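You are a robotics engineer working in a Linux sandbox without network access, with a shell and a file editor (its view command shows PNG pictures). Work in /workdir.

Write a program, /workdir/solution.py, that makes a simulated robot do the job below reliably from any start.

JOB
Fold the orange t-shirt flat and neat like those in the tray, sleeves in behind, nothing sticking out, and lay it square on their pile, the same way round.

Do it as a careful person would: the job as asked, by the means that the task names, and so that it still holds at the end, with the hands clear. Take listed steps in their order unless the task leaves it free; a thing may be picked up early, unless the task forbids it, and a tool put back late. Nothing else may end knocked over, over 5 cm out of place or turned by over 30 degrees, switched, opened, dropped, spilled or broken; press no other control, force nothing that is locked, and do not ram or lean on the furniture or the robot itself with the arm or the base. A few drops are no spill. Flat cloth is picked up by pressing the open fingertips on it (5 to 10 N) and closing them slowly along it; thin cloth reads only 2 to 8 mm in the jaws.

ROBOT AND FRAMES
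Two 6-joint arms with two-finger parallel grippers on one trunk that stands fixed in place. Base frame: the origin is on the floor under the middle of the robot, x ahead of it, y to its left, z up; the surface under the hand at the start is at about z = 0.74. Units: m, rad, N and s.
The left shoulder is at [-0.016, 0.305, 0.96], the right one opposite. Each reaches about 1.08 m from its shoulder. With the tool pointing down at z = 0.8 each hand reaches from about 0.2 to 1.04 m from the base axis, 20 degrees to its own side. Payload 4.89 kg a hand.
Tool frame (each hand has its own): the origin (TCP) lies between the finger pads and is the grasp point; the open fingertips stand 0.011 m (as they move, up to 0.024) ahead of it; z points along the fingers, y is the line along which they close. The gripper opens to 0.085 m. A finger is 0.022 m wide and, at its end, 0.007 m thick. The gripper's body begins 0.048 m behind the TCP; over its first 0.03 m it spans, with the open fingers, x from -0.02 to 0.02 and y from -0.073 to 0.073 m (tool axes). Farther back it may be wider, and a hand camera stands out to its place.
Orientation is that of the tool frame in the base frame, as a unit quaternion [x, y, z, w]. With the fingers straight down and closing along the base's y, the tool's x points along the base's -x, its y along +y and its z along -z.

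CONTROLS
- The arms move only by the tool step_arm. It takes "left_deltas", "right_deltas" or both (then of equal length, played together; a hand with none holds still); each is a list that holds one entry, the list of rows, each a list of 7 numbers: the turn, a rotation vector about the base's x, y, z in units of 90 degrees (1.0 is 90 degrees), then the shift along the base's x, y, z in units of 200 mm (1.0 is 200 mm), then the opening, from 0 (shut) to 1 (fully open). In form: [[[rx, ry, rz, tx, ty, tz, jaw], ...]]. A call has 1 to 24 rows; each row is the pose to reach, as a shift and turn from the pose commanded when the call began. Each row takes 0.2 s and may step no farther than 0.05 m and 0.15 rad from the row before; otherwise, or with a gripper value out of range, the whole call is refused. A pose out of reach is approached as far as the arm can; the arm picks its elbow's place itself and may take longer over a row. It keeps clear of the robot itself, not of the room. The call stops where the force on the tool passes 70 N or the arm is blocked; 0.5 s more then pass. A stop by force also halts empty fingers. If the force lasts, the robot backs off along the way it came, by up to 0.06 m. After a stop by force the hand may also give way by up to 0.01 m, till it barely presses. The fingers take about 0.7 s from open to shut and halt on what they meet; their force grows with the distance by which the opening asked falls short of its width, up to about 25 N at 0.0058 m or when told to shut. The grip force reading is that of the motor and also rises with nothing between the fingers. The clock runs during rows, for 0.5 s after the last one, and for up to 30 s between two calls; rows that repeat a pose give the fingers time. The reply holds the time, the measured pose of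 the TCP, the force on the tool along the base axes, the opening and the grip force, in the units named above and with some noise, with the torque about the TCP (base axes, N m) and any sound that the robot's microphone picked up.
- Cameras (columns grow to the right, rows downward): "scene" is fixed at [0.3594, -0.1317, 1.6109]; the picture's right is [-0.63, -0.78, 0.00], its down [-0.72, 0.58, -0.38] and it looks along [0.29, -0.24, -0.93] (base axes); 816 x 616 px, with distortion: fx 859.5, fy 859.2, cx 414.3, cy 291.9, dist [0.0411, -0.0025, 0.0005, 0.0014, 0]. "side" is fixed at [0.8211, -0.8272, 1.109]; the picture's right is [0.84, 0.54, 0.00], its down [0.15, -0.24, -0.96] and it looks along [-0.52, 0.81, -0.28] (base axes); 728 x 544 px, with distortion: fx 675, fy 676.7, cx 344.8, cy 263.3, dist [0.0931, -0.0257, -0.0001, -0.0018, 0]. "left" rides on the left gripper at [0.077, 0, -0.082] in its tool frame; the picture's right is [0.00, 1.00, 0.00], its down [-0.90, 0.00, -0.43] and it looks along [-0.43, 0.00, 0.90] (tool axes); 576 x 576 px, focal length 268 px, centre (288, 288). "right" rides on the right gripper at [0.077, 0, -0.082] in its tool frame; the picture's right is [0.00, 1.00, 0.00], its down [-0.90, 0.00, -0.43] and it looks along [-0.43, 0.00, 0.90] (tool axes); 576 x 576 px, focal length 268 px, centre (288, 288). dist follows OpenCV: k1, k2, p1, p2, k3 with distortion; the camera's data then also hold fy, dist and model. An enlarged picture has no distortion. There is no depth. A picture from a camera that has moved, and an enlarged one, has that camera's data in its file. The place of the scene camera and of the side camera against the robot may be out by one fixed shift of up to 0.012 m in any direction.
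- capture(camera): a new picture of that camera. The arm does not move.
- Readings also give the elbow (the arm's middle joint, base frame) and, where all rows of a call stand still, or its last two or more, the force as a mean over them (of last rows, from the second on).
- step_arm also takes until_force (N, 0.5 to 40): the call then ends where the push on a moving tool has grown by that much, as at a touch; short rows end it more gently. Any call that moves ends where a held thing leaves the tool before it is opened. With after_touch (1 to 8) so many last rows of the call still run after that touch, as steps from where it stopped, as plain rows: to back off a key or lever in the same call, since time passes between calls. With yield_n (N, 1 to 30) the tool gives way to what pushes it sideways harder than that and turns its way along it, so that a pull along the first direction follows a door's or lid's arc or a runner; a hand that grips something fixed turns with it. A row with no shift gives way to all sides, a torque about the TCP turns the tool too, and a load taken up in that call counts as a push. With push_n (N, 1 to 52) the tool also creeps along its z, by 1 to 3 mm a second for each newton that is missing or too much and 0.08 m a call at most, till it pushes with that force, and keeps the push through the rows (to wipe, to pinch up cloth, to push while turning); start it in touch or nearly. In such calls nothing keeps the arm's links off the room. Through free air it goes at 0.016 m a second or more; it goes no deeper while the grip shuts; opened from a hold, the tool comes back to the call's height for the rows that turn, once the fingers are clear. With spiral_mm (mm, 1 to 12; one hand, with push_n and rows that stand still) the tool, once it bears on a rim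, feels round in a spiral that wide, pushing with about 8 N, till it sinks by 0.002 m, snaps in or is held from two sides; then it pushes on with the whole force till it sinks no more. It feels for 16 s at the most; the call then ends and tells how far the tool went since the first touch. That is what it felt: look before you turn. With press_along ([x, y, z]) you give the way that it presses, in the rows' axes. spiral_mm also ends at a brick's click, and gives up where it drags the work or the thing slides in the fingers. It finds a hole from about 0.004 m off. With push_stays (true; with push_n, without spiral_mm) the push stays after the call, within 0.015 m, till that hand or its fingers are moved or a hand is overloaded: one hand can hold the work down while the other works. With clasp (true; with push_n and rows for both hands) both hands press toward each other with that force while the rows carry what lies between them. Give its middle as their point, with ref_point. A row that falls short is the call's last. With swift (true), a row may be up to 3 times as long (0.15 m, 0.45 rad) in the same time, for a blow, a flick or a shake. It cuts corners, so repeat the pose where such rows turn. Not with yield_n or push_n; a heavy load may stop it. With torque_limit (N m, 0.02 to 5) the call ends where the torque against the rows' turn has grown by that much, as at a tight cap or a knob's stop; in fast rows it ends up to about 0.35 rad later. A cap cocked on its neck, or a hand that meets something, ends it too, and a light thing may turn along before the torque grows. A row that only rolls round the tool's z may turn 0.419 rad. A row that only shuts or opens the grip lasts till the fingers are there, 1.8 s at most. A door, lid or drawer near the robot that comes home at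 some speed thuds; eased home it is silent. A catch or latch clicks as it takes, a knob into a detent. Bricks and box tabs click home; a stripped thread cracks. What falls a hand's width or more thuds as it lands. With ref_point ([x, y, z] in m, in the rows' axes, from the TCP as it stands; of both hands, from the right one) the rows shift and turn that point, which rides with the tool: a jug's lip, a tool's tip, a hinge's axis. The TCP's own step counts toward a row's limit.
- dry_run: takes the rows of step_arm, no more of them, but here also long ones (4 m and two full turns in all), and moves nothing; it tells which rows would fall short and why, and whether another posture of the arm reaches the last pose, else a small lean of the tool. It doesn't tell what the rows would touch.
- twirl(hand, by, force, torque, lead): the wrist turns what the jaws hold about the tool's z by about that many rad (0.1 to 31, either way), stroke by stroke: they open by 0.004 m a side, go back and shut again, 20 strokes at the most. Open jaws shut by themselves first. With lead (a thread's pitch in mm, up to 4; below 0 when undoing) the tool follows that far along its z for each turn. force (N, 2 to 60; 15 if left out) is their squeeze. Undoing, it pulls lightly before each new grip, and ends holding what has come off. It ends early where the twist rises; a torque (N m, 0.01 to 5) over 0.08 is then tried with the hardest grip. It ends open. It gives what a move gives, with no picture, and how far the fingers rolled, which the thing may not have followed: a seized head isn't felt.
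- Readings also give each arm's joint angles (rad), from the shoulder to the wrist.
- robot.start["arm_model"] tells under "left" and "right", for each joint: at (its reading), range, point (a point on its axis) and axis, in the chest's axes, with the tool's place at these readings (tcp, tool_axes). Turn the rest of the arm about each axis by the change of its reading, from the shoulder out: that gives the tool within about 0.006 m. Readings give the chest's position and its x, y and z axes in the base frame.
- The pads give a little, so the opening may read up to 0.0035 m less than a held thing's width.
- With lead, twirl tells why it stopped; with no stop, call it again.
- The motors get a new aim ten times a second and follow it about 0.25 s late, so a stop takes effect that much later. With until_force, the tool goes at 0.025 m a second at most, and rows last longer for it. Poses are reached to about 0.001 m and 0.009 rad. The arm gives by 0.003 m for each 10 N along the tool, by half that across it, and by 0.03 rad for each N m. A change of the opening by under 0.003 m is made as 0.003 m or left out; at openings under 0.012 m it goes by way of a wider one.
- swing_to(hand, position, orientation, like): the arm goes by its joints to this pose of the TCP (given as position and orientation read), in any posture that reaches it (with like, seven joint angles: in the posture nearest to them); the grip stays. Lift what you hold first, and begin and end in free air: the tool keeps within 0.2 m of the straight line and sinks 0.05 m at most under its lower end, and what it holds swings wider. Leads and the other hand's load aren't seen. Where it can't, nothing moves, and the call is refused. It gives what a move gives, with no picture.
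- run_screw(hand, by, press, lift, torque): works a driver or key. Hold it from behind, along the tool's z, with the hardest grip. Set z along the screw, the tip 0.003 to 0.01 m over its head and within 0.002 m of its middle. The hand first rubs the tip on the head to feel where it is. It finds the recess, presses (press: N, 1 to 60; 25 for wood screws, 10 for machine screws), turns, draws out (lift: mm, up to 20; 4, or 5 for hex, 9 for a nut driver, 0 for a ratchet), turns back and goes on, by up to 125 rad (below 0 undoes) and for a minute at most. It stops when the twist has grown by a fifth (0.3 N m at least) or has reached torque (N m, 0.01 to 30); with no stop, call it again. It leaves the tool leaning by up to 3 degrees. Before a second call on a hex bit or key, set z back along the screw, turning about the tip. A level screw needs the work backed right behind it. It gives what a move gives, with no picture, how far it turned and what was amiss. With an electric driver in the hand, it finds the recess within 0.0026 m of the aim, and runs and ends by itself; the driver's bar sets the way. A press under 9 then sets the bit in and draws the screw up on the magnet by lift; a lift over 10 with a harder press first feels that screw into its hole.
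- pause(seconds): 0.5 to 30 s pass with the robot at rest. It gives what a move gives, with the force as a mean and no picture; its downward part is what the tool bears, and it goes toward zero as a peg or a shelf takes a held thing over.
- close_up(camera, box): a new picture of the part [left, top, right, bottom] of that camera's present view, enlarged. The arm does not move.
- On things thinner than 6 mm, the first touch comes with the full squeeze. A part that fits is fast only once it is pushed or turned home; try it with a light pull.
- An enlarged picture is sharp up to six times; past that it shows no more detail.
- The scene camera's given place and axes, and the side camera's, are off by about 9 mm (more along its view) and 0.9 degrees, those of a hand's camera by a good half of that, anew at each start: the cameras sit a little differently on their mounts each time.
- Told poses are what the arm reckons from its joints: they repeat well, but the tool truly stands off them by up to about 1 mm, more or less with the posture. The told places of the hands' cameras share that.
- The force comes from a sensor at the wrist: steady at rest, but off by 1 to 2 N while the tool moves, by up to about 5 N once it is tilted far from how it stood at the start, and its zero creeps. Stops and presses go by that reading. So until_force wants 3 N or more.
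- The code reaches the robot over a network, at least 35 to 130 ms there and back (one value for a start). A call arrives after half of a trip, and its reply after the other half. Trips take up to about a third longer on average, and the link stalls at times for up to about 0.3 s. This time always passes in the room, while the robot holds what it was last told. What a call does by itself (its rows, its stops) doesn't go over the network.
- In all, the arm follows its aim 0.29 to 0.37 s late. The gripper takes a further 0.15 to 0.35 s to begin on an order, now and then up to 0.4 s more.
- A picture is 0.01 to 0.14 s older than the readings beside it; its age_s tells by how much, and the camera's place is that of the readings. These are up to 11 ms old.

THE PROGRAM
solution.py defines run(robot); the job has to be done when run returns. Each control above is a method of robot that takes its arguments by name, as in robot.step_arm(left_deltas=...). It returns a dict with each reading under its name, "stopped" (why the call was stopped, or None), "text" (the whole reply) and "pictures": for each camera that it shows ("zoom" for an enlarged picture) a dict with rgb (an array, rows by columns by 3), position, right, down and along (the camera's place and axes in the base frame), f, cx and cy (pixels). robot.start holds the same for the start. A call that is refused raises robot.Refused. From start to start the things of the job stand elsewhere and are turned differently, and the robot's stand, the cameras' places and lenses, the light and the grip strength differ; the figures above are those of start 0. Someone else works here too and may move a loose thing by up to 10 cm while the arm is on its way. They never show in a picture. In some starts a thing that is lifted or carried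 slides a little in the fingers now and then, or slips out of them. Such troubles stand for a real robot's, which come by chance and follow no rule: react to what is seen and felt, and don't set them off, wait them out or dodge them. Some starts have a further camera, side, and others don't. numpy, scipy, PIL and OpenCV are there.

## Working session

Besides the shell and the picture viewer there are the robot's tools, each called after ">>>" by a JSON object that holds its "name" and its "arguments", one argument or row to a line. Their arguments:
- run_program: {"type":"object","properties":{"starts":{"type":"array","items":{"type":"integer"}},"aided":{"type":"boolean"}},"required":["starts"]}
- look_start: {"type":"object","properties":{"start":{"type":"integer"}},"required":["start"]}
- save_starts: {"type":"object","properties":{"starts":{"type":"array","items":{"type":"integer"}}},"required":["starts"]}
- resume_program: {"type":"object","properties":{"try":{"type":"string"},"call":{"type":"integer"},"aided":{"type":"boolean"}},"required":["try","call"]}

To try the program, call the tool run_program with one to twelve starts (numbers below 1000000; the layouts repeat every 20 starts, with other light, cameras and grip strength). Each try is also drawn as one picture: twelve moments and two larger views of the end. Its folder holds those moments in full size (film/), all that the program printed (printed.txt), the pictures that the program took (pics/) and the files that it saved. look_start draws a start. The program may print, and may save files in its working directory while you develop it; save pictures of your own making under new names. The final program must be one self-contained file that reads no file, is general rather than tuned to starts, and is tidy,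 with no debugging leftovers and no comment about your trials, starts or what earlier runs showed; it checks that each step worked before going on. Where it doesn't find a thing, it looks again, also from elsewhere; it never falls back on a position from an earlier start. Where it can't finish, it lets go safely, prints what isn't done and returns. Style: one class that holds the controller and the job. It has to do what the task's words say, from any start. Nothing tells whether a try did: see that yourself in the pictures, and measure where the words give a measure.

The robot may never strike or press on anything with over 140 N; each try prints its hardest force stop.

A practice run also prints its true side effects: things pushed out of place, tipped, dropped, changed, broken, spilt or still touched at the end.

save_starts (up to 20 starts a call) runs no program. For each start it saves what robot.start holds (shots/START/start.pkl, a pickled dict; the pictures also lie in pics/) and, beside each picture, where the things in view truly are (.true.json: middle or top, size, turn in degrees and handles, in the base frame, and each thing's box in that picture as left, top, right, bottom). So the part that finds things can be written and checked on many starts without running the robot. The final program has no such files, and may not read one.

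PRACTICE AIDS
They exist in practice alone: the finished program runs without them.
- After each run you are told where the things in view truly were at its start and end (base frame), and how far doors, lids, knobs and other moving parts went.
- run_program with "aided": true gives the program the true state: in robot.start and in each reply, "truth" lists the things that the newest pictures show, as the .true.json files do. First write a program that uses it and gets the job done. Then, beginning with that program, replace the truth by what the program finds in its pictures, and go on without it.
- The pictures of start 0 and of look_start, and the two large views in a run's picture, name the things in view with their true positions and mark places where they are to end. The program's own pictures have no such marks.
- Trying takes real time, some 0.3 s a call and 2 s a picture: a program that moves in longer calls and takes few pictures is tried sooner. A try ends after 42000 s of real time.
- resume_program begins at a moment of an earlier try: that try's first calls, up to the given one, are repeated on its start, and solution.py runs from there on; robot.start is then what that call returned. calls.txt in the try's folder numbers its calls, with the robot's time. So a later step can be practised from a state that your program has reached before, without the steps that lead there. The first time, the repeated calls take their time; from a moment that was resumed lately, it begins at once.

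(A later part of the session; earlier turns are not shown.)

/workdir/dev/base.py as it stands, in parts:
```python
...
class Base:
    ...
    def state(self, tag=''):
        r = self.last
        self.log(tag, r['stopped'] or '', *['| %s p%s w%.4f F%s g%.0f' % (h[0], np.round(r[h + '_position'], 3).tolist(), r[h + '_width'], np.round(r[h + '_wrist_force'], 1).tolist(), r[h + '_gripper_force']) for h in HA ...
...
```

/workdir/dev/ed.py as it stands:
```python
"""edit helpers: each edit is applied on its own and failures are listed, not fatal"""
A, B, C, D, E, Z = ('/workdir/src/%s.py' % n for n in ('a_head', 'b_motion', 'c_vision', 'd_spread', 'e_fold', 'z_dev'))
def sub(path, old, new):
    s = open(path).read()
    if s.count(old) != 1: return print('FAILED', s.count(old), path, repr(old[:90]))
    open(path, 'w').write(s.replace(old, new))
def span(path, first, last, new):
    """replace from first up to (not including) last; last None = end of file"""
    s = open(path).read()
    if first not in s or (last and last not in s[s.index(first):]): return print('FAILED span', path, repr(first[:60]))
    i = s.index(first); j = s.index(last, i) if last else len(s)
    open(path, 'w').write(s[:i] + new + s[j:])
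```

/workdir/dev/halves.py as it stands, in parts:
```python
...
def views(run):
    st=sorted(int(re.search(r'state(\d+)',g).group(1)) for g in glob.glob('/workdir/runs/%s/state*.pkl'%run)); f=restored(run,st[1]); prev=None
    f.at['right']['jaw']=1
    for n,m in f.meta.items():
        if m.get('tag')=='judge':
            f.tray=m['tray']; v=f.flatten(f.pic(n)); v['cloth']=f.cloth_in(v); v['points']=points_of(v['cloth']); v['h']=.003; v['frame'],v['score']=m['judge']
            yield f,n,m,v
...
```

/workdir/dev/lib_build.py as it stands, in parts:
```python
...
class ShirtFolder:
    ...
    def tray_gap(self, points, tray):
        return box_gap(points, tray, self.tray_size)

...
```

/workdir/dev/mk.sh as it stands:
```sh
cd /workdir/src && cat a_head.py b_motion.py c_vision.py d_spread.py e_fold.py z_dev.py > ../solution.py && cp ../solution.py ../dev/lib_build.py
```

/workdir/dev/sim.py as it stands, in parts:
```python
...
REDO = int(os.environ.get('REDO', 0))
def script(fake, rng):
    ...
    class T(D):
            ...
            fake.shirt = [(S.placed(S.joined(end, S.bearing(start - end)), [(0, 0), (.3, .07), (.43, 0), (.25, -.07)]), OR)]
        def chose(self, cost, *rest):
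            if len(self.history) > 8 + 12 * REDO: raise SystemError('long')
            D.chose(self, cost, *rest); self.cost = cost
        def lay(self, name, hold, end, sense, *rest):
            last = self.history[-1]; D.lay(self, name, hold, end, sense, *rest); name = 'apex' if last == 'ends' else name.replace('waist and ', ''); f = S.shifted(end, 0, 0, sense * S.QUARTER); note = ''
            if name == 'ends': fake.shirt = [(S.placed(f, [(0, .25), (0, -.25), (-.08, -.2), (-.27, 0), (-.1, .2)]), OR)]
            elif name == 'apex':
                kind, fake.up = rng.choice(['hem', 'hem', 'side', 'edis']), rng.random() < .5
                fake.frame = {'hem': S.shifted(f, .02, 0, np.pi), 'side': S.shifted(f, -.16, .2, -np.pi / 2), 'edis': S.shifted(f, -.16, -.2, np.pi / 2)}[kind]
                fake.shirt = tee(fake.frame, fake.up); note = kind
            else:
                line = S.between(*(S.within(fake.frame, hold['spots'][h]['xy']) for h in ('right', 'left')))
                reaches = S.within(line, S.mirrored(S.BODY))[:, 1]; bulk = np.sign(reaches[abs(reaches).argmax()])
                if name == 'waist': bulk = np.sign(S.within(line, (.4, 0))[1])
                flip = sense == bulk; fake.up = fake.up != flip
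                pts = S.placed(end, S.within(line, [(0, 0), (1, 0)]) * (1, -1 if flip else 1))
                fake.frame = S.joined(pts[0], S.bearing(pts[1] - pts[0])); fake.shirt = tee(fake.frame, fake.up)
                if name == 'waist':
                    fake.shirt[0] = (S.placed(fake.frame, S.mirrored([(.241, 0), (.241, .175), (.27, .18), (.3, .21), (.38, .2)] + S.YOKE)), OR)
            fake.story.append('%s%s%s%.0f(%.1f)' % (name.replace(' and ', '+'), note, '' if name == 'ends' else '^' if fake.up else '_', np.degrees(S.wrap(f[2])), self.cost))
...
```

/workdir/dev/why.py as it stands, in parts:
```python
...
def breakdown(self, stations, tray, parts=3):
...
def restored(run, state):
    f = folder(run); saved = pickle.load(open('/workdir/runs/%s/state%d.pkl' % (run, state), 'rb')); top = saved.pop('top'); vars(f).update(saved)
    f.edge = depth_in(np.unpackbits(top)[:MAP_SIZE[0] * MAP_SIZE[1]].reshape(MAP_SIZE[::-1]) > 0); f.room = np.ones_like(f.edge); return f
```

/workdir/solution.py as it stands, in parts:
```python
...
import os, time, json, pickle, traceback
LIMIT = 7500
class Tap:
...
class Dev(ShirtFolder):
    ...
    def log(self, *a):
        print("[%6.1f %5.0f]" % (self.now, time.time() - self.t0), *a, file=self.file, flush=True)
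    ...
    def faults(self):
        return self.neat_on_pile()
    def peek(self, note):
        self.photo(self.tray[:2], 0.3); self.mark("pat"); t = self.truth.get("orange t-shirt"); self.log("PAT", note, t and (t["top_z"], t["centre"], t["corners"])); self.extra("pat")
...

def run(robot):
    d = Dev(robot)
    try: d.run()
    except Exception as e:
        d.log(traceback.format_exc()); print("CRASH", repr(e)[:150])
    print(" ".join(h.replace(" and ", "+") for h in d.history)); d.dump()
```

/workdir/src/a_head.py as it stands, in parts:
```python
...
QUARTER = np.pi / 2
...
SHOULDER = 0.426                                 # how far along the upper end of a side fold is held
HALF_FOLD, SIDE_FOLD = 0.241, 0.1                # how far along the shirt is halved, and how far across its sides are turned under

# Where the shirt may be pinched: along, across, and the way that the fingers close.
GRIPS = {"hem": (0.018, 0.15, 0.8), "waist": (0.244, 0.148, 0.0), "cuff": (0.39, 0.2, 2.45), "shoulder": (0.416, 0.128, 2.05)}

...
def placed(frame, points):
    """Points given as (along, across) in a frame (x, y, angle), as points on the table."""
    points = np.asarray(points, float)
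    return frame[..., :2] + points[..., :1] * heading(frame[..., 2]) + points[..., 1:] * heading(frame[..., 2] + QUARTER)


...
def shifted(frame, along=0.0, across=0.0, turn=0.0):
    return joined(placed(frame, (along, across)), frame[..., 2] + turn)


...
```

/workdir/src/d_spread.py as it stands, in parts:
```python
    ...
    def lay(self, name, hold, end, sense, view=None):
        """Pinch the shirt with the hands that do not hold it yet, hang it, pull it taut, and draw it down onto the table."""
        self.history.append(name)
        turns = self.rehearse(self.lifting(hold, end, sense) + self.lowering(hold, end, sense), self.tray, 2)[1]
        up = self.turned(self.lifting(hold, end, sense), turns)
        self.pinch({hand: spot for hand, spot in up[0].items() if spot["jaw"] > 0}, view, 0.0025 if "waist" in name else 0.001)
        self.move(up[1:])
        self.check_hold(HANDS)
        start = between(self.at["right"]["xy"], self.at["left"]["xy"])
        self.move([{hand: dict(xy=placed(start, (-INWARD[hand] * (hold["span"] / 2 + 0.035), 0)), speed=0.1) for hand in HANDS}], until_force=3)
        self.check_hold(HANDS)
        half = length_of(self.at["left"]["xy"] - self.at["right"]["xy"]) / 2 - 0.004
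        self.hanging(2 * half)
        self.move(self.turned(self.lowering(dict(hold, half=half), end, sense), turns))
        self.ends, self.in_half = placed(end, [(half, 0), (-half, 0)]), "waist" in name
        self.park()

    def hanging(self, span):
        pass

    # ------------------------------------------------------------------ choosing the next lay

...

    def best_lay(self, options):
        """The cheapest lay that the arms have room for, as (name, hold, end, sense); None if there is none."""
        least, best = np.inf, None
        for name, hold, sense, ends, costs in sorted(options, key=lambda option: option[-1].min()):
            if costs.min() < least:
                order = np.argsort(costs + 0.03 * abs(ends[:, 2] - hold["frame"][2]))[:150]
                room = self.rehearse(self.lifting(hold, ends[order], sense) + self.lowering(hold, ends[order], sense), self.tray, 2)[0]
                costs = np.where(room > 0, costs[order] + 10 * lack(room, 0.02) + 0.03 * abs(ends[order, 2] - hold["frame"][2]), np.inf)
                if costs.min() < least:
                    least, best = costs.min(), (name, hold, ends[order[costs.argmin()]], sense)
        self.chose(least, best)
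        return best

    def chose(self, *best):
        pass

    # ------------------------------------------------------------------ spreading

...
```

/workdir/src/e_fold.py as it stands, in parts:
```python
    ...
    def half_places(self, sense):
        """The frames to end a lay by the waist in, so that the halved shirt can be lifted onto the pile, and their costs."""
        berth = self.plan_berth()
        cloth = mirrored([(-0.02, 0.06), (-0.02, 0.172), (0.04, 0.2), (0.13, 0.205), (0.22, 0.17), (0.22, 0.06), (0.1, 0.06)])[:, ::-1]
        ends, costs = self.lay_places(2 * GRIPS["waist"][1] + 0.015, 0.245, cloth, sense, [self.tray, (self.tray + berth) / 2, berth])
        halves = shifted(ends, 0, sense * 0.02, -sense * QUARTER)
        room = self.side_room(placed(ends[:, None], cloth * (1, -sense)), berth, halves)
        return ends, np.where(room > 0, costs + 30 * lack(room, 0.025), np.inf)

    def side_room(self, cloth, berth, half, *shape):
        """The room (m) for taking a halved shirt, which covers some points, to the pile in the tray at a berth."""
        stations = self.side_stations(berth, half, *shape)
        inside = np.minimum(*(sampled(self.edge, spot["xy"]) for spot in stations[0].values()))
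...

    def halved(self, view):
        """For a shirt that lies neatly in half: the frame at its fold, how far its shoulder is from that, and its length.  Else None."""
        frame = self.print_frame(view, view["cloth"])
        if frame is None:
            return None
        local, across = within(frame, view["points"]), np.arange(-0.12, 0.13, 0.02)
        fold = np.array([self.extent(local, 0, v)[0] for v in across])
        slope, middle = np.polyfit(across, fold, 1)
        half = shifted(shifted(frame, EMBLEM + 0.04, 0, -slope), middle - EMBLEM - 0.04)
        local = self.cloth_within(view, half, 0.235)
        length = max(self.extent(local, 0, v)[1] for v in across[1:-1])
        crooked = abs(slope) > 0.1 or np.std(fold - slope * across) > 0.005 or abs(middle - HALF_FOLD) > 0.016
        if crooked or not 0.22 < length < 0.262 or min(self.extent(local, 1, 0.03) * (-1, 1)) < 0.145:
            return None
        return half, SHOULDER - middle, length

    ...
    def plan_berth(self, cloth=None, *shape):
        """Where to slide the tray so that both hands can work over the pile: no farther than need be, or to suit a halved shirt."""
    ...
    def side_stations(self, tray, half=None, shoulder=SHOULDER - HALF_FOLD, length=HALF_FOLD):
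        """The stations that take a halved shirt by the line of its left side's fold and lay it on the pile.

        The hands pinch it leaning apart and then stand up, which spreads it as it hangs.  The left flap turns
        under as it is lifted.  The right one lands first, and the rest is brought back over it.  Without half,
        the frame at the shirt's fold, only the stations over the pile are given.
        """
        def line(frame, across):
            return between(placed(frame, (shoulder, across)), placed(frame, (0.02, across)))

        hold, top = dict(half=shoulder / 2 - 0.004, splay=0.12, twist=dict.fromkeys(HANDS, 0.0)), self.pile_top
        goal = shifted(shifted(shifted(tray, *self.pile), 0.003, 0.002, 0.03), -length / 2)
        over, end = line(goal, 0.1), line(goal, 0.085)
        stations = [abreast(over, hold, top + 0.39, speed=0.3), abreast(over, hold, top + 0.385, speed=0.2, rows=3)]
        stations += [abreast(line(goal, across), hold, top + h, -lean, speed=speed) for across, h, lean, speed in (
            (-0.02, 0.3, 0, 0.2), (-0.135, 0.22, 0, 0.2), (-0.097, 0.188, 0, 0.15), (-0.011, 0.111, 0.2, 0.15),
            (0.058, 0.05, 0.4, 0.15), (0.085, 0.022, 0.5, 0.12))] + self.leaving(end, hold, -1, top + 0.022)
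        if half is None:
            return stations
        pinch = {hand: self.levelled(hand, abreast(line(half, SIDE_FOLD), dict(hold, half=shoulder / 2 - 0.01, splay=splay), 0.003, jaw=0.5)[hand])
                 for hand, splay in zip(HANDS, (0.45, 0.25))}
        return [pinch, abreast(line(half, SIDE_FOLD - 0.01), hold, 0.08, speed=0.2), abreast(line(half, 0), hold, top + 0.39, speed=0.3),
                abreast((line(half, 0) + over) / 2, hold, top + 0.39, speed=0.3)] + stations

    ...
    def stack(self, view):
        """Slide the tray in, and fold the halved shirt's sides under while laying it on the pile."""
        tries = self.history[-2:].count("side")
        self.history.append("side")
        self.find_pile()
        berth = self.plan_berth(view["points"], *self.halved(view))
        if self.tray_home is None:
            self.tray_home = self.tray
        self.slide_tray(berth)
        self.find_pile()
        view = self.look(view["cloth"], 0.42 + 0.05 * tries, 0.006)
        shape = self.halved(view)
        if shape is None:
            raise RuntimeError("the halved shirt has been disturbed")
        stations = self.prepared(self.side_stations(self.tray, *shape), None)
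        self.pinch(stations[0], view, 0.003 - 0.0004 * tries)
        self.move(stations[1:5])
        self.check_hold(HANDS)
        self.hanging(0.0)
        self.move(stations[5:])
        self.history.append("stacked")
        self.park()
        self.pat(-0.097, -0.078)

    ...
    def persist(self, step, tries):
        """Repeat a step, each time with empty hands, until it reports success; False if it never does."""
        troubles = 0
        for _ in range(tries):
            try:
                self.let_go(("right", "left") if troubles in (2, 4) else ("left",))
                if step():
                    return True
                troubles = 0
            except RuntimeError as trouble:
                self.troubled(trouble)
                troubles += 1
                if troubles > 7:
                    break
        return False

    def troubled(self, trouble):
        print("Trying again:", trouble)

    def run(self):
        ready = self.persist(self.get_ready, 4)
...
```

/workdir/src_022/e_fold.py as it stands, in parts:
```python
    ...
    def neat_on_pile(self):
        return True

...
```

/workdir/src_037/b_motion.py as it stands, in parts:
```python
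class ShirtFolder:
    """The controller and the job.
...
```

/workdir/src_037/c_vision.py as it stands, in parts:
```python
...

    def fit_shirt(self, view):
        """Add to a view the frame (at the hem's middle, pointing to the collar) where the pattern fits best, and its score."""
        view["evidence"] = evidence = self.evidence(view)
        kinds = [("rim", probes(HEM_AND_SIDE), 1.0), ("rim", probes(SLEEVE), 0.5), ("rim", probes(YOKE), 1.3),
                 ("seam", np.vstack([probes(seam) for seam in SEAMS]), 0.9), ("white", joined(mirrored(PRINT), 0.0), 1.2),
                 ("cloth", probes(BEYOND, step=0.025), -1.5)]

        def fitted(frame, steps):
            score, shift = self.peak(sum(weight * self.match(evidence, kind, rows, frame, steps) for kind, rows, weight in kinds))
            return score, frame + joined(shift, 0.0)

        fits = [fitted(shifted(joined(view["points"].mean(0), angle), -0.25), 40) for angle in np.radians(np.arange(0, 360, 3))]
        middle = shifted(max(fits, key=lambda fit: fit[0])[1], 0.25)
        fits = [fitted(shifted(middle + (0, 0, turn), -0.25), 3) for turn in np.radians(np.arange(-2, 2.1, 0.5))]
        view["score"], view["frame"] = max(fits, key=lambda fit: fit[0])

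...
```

View /workdir/view/a.png

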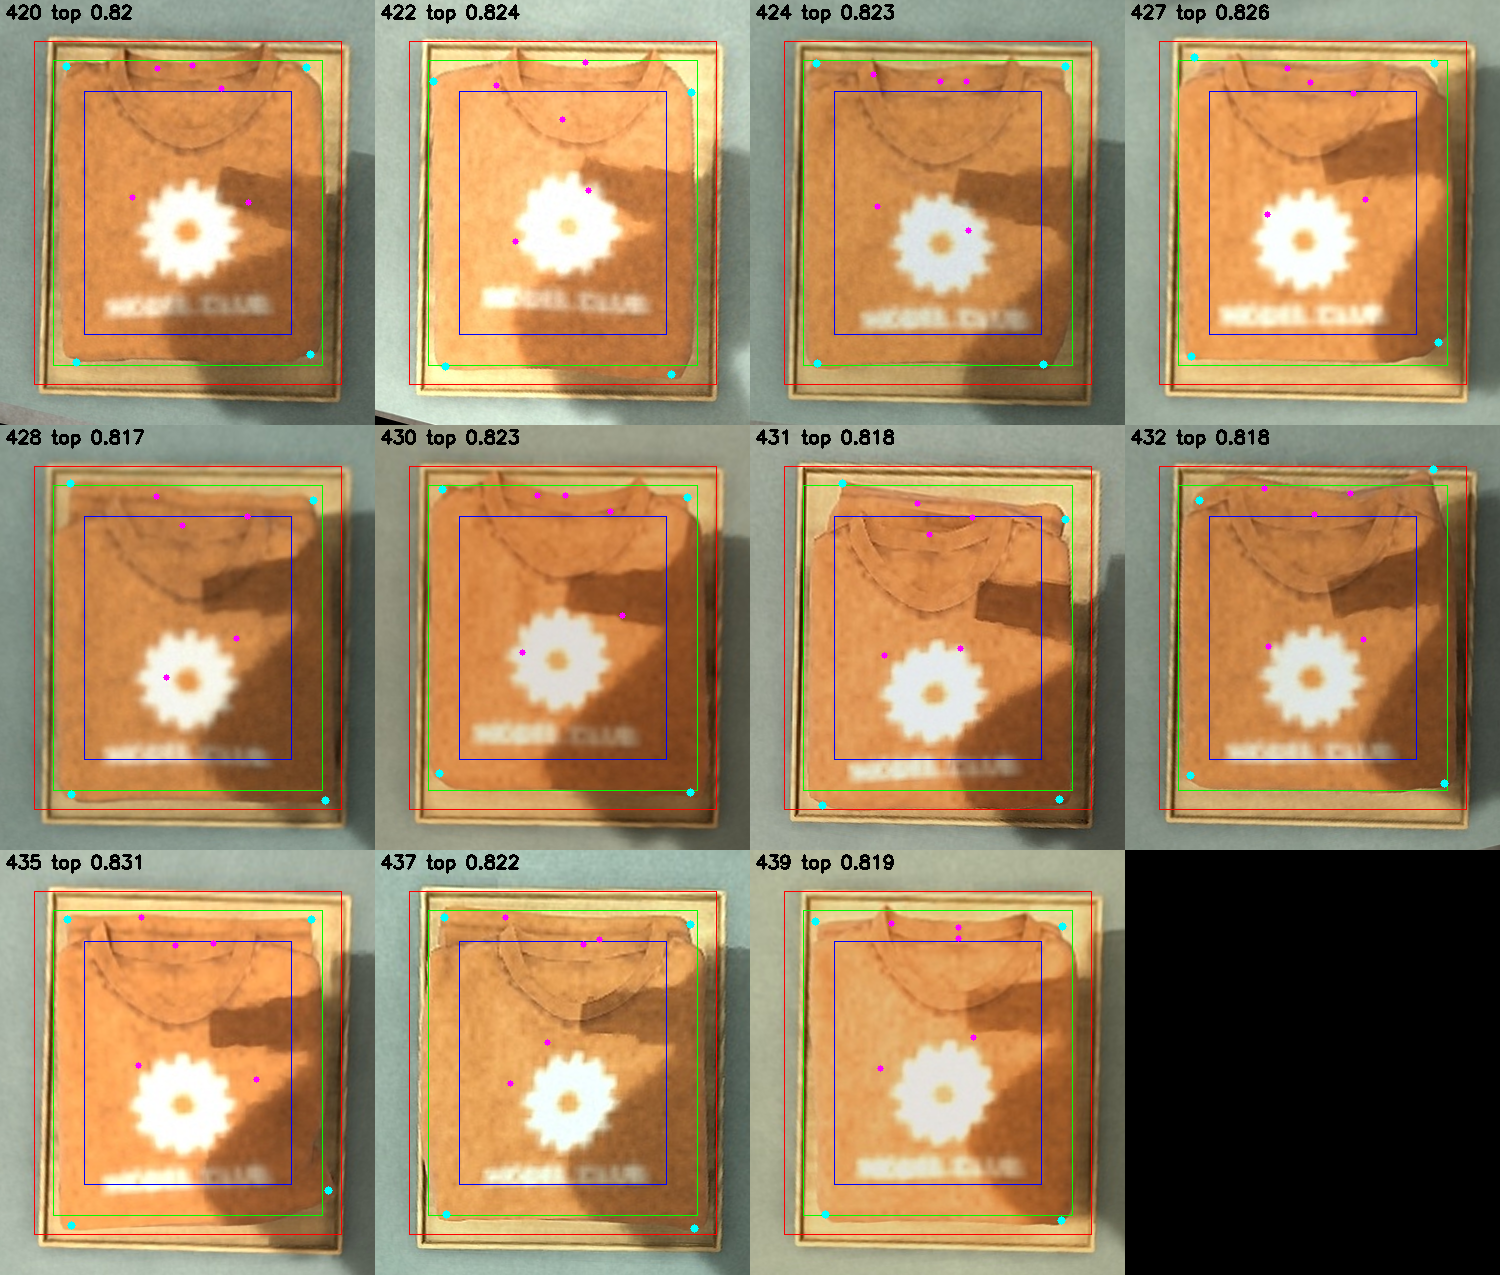

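```bash
cd /workdir && PYTHONPATH=dev:$PYTHONPATH python3 - <<'EOF'
from ed import *
sub(A, '"waist": (0.244, 0.148, 0.0)', '"waist": (0.242, 0.148, 0.0)')
sub(A, "HALF_FOLD, SIDE_FOLD = 0.241, 0.1 ", "HALF_FOLD, SIDE_FOLD = 0.24, 0.1  ")
sub(E, "abs(middle - HALF_FOLD) > 0.016", "abs(middle - HALF_FOLD) > 0.014")
sub(E, "*self.pile), 0.003, 0.002, 0.03)", "*self.pile), 0.006, 0.002, 0.03)")
EOF
sh dev/mk.sh
cat > dev/t11.py <<'EOF'
from halves import *
for f,n,m,view in views('037_start437'):
    if n not in (63,89): continue
    shape=f.halved(view); print(n,'half',np.round(shape[0],3),shape[1:],'tray',np.round(f.tray,3),'plain berth',np.round(f.plan_berth(),3))
    for b in (f.plan_berth(),f.plan_berth(view['points'],*shape)):
        print('  ',np.round(b,3),'gap %.3f'%f.tray_gap(view['points'],b).min(),breakdown(f,f.side_stations(b,*shape),None,2))
EOF
PYTHONPATH=dev:$PYTHONPATH python3 dev/t11.py; grep "CHOSE waist" runs/037_start*/log.txt | cut -c1-140
```

```text
63 half [ 0.759  0.012 -2.096] (np.float64(0.1808208260959501), np.float64(0.23709322660610205)) tray [ 0.562 -0.781  0.019] plain berth [ 0.678 -0.409 -0.461]
   [ 0.678 -0.409 -0.461] gap 0.039 room -0.019 ltilt@0.0 0.016 rtwist@7.0 -0.017 arms@0.0 -0.010 L17-R18
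   [ 0.654 -0.371 -0.461] gap 0.016 room -0.015 ltilt@0.0 0.016 rtwist@7.0 -0.013 arms@0.0 -0.010 L17-R18
89 half [ 0.496  0.019 -1.057] (np.float64(0.18115266806390937), np.float64(0.2436222525213058)) tray [ 0.56  -0.781  0.022] plain berth [ 0.675 -0.408 -0.458]
   [ 0.675 -0.408 -0.458] gap 0.010 room 0.016 ltilt@0.0 0.020 arms@7.0 0.024 L17-R6
   [ 0.675 -0.408 -0.458] gap 0.010 room 0.016 ltilt@0.0 0.020 arms@7.0 0.024 L17-R6
runs/037_start420/log.txt:[ 641.5  4205] CHOSE waist and waist cost 0.40 from 109 end [ 0.74 -0.02] line 160 drag 70
runs/037_start422/log.txt:[ 395.0  2705] CHOSE waist and waist cost 0.23 from 17 end [0.74 0.  ] line 150 drag 60
runs/037_start422/log.txt:[ 437.3  2839] CHOSE waist and waist cost 1.12 from 17 end [0.74 0.  ] line 150 drag 60
runs/037_start424/log.txt:[ 299.9  2085] CHOSE waist and waist cost 0.33 from -2 end [0.58 0.02] line 0 drag 90
runs/037_start427/log.txt:[ 287.5  1921] CHOSE waist and waist cost 0.15 from 74 end [0.74 0.04] line 150 drag 60
runs/037_start428/log.txt:[ 293.1  2133] CHOSE waist and waist cost 0.19 from 157 end [ 0.42 -0.06] line 100 drag 190
runs/037_start430/log.txt:[ 302.4  2164] CHOSE waist and waist cost 0.29 from 131 end [ 0.72 -0.02] line 160 drag 70
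runs/037_start431/log.txt:[ 303.8  2120] CHOSE waist and waist cost 0.34 from 202 end [ 0.72 -0.28] line 100 drag 190
runs/037_start432/log.txt:[ 434.1  3053] CHOSE waist and waist cost 0.20 from 202 end [ 0.42 -0.08] line 110 drag 200
runs/037_start435/log.txt:[ 438.0  3114] CHOSE waist and waist cost 0.09 from 120 end [ 0.4  -0.08] line 90 drag 180
runs/037_start437/log.txt:[ 301.4  2012] CHOSE waist and waist cost 0.34 from 21 end [0.74 0.  ] line 150 drag 60
runs/037_start437/log.txt:[ 489.1  3221] CHOSE waist and waist cost 0.53 from 68 end [0.5 0. ] line 30 drag 120
runs/037_start439/log.txt:[ 535.8  3853] CHOSE waist and waist cost 0.13 from 113 end [ 0.5  -0.08] line 30 drag 120
```

```bash
cd /workdir && grep -n '"waist": \|^HALF_FOLD' src/a_head.py && grep -n "0.006, 0.002, 0.03\|> 0.014" src/e_fold.py | cut -c1-140 && cat > dev/t12.py <<'EOF'
from halves import *
for run in sorted(os.listdir('/workdir/runs')):
    if not run.startswith(('036','037')): continue
    st=sorted(int(re.search(r'state(\d+)',g).group(1)) for g in glob.glob('/workdir/runs/%s/state*.pkl'%run)); f=restored(run,st[1]); out=[]
    for sense in (1,-1):
        ends,costs=f.half_places(sense); i=costs.argmin(); e=ends[i]; out.append('%+d %.2f %5.2f %3.0f c%.2f n%d'%(sense,*e[:2],np.degrees(e[2]),costs[i],np.sum(costs<1)))
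    print(run[9:],' | '.join(out))
EOF
PYTHONPATH=dev:$PYTHONPATH python3 dev/t12.py > /tmp/before.txt
PYTHONPATH=dev:$PYTHONPATH python3 - <<'EOF'
from ed import *
sub(E, """        halves = shifted(ends, 0, sense * 0.02, -sense * QUARTER)
        room = self.side_room(placed(ends[:, None], cloth * (1, -sense)), berth, halves)
""", """        ground = placed(ends[:, None], cloth * (1, -sense))
        room = np.minimum(*(self.side_room(ground, berth, shifted(ends, astray, sense * 0.02, -sense * QUARTER)) for astray in (-0.012, 0.012)))
""")
EOF
sh dev/mk.sh; PYTHONPATH=dev:$PYTHONPATH python3 dev/t12.py > /tmp/after.txt; paste /tmp/before.txt /tmp/after.txt
```

```text
48:HALF_FOLD, SIDE_FOLD = 0.24, 0.1                 # how far along the shirt is halved, and how far across its sides are turned under
51:GRIPS = {"hem": (0.018, 0.15, 0.8), "waist": (0.242, 0.148, 0.0), "cuff": (0.39, 0.2, 2.45), "shoulder": (0.416, 0.128, 2.05)}
57:        crooked = abs(slope) > 0.1 or np.std(fold - slope * across) > 0.005 or abs(middle - HALF_FOLD) > 0.014
185:        goal = shifted(shifted(shifted(tray, *self.pile), 0.006, 0.002, 0.03), -length / 2)
400 +1 0.58  0.02   0 c0.42 n29 | -1 0.72 -0.04 160 c0.57 n7	400 +1 0.58  0.02   0 c0.42 n25 | -1 0.72 -0.02 160 c0.58 n5
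401 +1 0.68 -0.28  90 c0.17 n45 | -1 0.74  0.04 150 c0.19 n19	401 +1 0.46  0.12   0 c0.18 n36 | -1 0.74  0.04 150 c0.19 n13
403 +1 0.64 -0.02   0 c0.22 n23 | -1 0.70 -0.06 160 c0.61 n7	403 +1 0.64 -0.02   0 c0.22 n23 | -1 0.70 -0.06 160 c0.61 n6
405 +1 0.60  0.00   0 c0.17 n33 | -1 0.68 -0.04 160 c0.25 n31	405 +1 0.60  0.00   0 c0.17 n33 | -1 0.68 -0.04 160 c0.25 n27
406 +1 0.68 -0.28  90 c0.16 n23 | -1 0.74 -0.02 160 c0.28 n5	406 +1 0.68 -0.26  90 c0.24 n12 | -1 0.72 -0.02 160 c0.31 n3
407 +1 0.64  0.04  10 c0.03 n171 | -1 0.78  0.06 150 c0.04 n27	407 +1 0.64  0.04  10 c0.03 n171 | -1 0.76  0.06 150 c0.06 n24
409 +1 0.68  0.04  10 c0.13 n91 | -1 0.74  0.00 150 c0.18 n48	409 +1 0.68  0.04  10 c0.13 n91 | -1 0.52  0.06 180 c0.18 n44
410 +1 0.62  0.00   0 c0.21 n46 | -1 0.74 -0.02 160 c0.37 n44	410 +1 0.62  0.00   0 c0.21 n46 | -1 0.72 -0.02 160 c0.41 n40
413 +1 0.56  0.02  20 c0.03 n349 | -1 0.64 -0.10  90 c0.45 n10	413 +1 0.56  0.02  20 c0.03 n349 | -1 0.64 -0.10  90 c0.45 n10
414 +1 0.68  0.04  60 c0.42 n196 | -1 0.94 -0.22 110 cinf n0	414 +1 0.52  0.12  10 c0.42 n190 | -1 0.94 -0.22 110 cinf n0
416 +1 0.62  0.00  10 c0.13 n45 | -1 0.70 -0.02 160 c0.21 n26	416 +1 0.62  0.00  10 c0.13 n45 | -1 0.70 -0.02 160 c0.21 n23
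418 +1 0.58  0.00   0 c0.20 n70 | -1 0.74 -0.02 160 c0.28 n23	418 +1 0.58  0.00   0 c0.20 n70 | -1 0.60 -0.02 160 c0.28 n19
420 +1 0.54  0.02   0 c0.39 n35 | -1 0.74 -0.02 160 c0.47 n7	420 +1 0.54  0.02   0 c0.39 n33 | -1 0.72 -0.02 160 c0.55 n5
422 +1 0.64  0.04  10 c0.17 n62 | -1 0.50  0.08 180 c0.21 n12	422 +1 0.64  0.04  10 c0.17 n59 | -1 0.50  0.08 180 c0.21 n11
423 +1 0.64 -0.02   0 c0.20 n21 | -1 0.70 -0.06 160 c0.59 n5	423 +1 0.64 -0.02   0 c0.20 n21 | -1 0.70 -0.06 160 c0.59 n5
424 +1 0.62  0.08  20 c0.29 n156 | -1 0.96 -0.08 100 cinf n0	424 +1 0.62  0.08  20 c0.29 n150 | -1 0.96 -0.08 100 cinf n0
427 +1 0.64  0.08  10 c0.20 n154 | -1 0.72  0.06 150 c0.24 n32	427 +1 0.64  0.08  10 c0.20 n154 | -1 0.72  0.06 150 c0.24 n29
428 +1 0.54  0.02  20 c0.19 n213 | -1 0.96 -0.10  80 cinf n0	428 +1 0.54  0.02  20 c0.19 n209 | -1 0.96 -0.10  80 cinf n0
430 +1 0.62  0.00   0 c0.25 n44 | -1 0.74 -0.02 160 c0.39 n34	430 +1 0.62  0.00   0 c0.25 n44 | -1 0.72 -0.02 160 c0.41 n30
431 +1 0.56  0.06  20 c0.18 n133 | -1 0.92 -0.22 100 cinf n0	431 +1 0.56  0.06  20 c0.18 n131 | -1 0.92 -0.22 100 cinf n0
432 +1 0.44  0.00  60 c0.13 n232 | -1 0.62 -0.16  40 cinf n0	432 +1 0.44  0.00  60 c0.13 n230 | -1 0.62 -0.16  40 cinf n0
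435 +1 0.58  0.04  10 c0.15 n150 | -1 0.72 -0.02 140 c0.19 n3	435 +1 0.58  0.04  10 c0.15 n150 | -1 0.72 -0.02 140 c0.19 n3
437 +1 0.50 -0.02  20 c0.06 n105 | -1 0.74  0.00 150 c0.11 n32	437 +1 0.50 -0.02  20 c0.06 n105 | -1 0.52  0.06 180 c0.11 n30
439 +1 0.54  0.00   0 c0.12 n83 | -1 0.72 -0.04 160 c0.20 n13	439 +1 0.54  0.00   0 c0.12 n83 | -1 0.56  0.00 170 c0.20 n11
```

```bash
cd /workdir && grep -h -o "NEAT \[[^]]*\]" runs/037_start*/log.txt; grep "PAT " runs/037_start*/log.txt | awk '{print $1}' | uniq -c | head -n 1; for r in runs/037_start*; do echo "$r $(grep ' PAT ' $r/log.txt | sed -E 's/.*\((0\.[0-9]+), \[.*/\1/' | tr '\n' ' ')"; done; grep -h TROUBLE runs/036*/log.txt runs/037*/log.txt | sed -E 's/^\[[^]]*\] //; s/row [0-9]+//' | cut -c1-110 | sort | uniq -c | sort -rn
```

```text
NEAT [0.34 0.22 0.12 0.53 0.47]
NEAT [0.24 0.4  0.01 0.46 0.63]
NEAT [0.1  0.09 0.06 0.32 0.28]
NEAT [0.23 0.08 0.33 0.26 0.57]
NEAT [0.03 0.48 0.14 0.45 0.39]
NEAT [0.02 0.15 0.22 0.42 0.69]
NEAT [0.48 0.9  0.32 0.67 0.81]
NEAT [0.21 0.41 0.12 0.49 0.55]
NEAT [0.5  0.44 0.27 0.53 0.34]
NEAT [0.19 0.38 0.09 0.42 0.26]
NEAT [0.2  0.05 0.04 0.35 0.39]
      7 runs/037_start420/log.txt:[
runs/037_start420 0.83 0.82 0.82 0.82 0.82 0.82 0.82 
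runs/037_start422 0.836 0.824 0.824 0.824 0.824 0.825 0.825 
runs/037_start423 
runs/037_start424 0.83 0.823 0.823 0.823 0.823 0.823 0.823 
runs/037_start427 0.836 0.825 0.825 0.825 0.825 0.826 0.826 
runs/037_start428 0.819 0.818 0.817 0.817 0.817 0.817 0.817 
runs/037_start430 0.831 0.822 0.822 0.822 0.822 0.823 0.823 
runs/037_start431 0.825 0.819 0.819 0.819 0.819 0.819 0.818 
runs/037_start432 0.827 0.82 0.82 0.82 0.818 0.818 0.818 
runs/037_start435 0.838 0.833 0.833 0.833 0.833 0.831 0.831 
runs/037_start437 0.827 0.827 0.824 0.824 0.824 0.824 0.822 
runs/037_start439 0.825 0.819 0.819 0.819 0.819 0.819 0.819 
      9 TROUBLE there is no room to lay the shirt out
      8 TROUBLE the arms have no room for the next move
      3 TROUBLE the left hand holds too little cloth
      2 TROUBLE a move was stopped: stopped in  (right hand): the held thing left the tool; the commanded pose is now 
      2 TROUBLE a move was stopped: stopped in  (left hand): the held thing left the tool; the commanded pose is now t
      1 TROUBLE the shirt has moved
      1 TROUBLE the halved shirt has been disturbed
      1 TROUBLE an arm fell short of its aim
```

```bash
cd /workdir && PYTHONPATH=dev:$PYTHONPATH python3 - <<'EOF'
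from ed import *
sub(D, "        self.hanging(2 * half)\n", "")
sub(D, "    def hanging(self, span):\n        pass\n\n", "")
sub(D, "        self.chose(least, best)\n", "")
sub(D, "    def chose(self, *best):\n        pass\n\n", "")
sub(E, "        self.hanging(0.0)\n", "")
sub(E, "                self.troubled(trouble)\n", '                print("Trying again:", trouble)\n')
sub(E, '''    def troubled(self, trouble):
        print("Trying again:", trouble)

''', "")
open('/workdir/src/f_main.py','w').write('''

def run(robot):
    ShirtFolder(robot).run()
''')
span(Z, "    def hanging(self, span):", "    def fit_shirt(self, view):", '''    def best_lay(self, options):
        best = super().best_lay(options)
        if best is None: return self.log("CHOSE nothing")
        name, hold, end, sense = best
        self.stage = name.replace(" and ", "+")
        self.log("CHOSE %s cost %.2f from %.0f end %s line %.0f drag %.0f" % (name, 0, np.degrees(hold["frame"][2]), np.round(end[:2], 3), np.degrees(end[2]), np.degrees(end[2] + sense * QUARTER)))
        return best
''')
sub(Z, '''    def troubled(self, trouble):
        self.log("TROUBLE", trouble); self.troubles = getattr(self, "troubles", 0) + 1
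''', '')
sub(Z, "    d = Dev(robot)\n", """    global print
    d = Dev(robot); plain = globals().get("print", __builtins__["print"] if isinstance(__builtins__, dict) else __builtins__.print)
    print = lambda *a, **k: d.log("TROUBLE", *a[1:]) if a[:1] == ("Trying again:",) else plain(*a, **k)
""")
sub(Z, "        return self.neat_on_pile()\n", "        return self.neat_on_pile() + (self.number in REDO and 'off' not in self.history)\n")
sub(Z, "LIMIT = 7500", "LIMIT = 9000; REDO = (444, 447, 451, 458)")
sub('/workdir/dev/sim.py', """        def chose(self, cost, *rest):
            if len(self.history) > 8 + 12 * REDO: raise SystemError('long')
            D.chose(self, cost, *rest); self.cost = cost
""", """        cost = 0
        def best_lay(self, options):
            if len(self.history) > 8 + 12 * REDO: raise SystemError('long')
            return D.best_lay(self, options)
""")
sub('/workdir/dev/sim.py', "(.241, 0), (.241, .175)", "(.24, 0), (.24, .175)")
EOF
echo 'cd /workdir/src && cat a_head.py b_motion.py c_vision.py d_spread.py e_fold.py f_main.py > ../solution.py' > dev/mkfinal.sh
sh dev/mk.sh; sh dev/simall.sh 20
```

```text
20 t 325 cpu 43 tub ends-180(0.0) apexhem^-170(0.0) waist^90(0.0) push STACKED push tub   [-0.001 -0.     0.001]
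21 t 357 cpu 54 tub ends-180(0.0) apexhem_170(0.0) sh+sh^170(0.0) waist^60(0.0) push STACKED push tub   [-0.001 -0.     0.001]
22 t 323 cpu 45 tub ends-180(0.0) apexside^-50(0.0) waist^60(0.0) push STACKED push tub   [-0.001  0.     0.002]
23 t 325 cpu 47 tub ends0(0.0) apexhem^-170(0.0) waist^90(0.0) push STACKED push tub   [-0.    -0.     0.004]
24 t 350 cpu 58 tub ends-180(0.0) apexedis_170(0.0) hem+hem^-160(0.0) waist^-180(0.0) push STACKED push tub   [-0.001  0.     0.001]
25 t 327 cpu 46 tub ends-180(0.0) apexedis^-180(0.0) waist^70(0.0) push STACKED push tub   [-0.001 -0.     0.006]
26 t 328 cpu 49 tub ends-180(0.0) apexside^-170(0.0) waist^70(0.0) push STACKED push tub   [-0.001 -0.    -0.   ]
27 t 319 cpu 49 tub ends-180(0.0) apexhem^-180(0.0) waist^140(0.0) push STACKED push tub   [-0.001  0.    -0.003]
28 t 354 cpu 60 tub ends-180(0.0) apexhem_170(0.0) sh+sh^110(0.0) waist^-160(0.0) push STACKED push tub   [-0.001  0.    -0.001]
29 t 390 cpu 73 tub ends-180(0.0) apexside_-180(0.0) cuff+cuff^-20(0.0) hem+hem^160(0.0) waist^100(0.0) push STACKED push tub   [-0.001 -0.     0.002]
30 t 319 cpu 48 tub ends-180(0.0) apexedis^-180(0.0) waist^90(0.0) push STACKED push tub   [-0.001  0.     0.002]
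31 t 356 cpu 62 tub ends-180(0.0) apexhem_-180(0.0) sh+sh^-180(0.0) waist^60(0.0) push STACKED push tub   [-0.001 -0.     0.002]
32 t 324 cpu 51 tub ends-180(0.0) apexedis^170(0.0) waist^90(0.0) push STACKED push tub   [-0.001  0.    -0.001]
33 t 357 cpu 64 tub ends-180(0.0) apexhem_-180(0.0) sh+sh^90(0.0) waist^-170(0.0) push STACKED push tub   [-0.001  0.    -0.003]
34 t 317 cpu 51 tub ends-180(0.0) apexhem^170(0.0) waist^160(0.0) push STACKED push tub   [-0.001 -0.001  0.001]
35 t 357 cpu 65 tub ends-180(0.0) apexedis_-170(0.0) hem+hem^-70(0.0) waist^140(0.0) push STACKED push tub {('q6', 'r', 'waist+waist'): 0.026}  [-0.001  0.    -0.001]
36 t 355 cpu 63 tub ends-180(0.0) apexhem_-180(0.0) sh+sh^-180(0.0) waist^70(0.0) push STACKED push tub   [-0.001 -0.     0.001]
37 t 323 cpu 53 tub ends-180(0.0) apexside^-170(0.0) waist^60(0.0) push STACKED push tub   [-0.001 -0.     0.005]
38 t 353 cpu 67 tub ends-180(0.0) apexhem_-180(0.0) cuff+cuff^-180(0.0) waist^70(0.0) push STACKED push tub   [-0.001 -0.001 -0.001]
```

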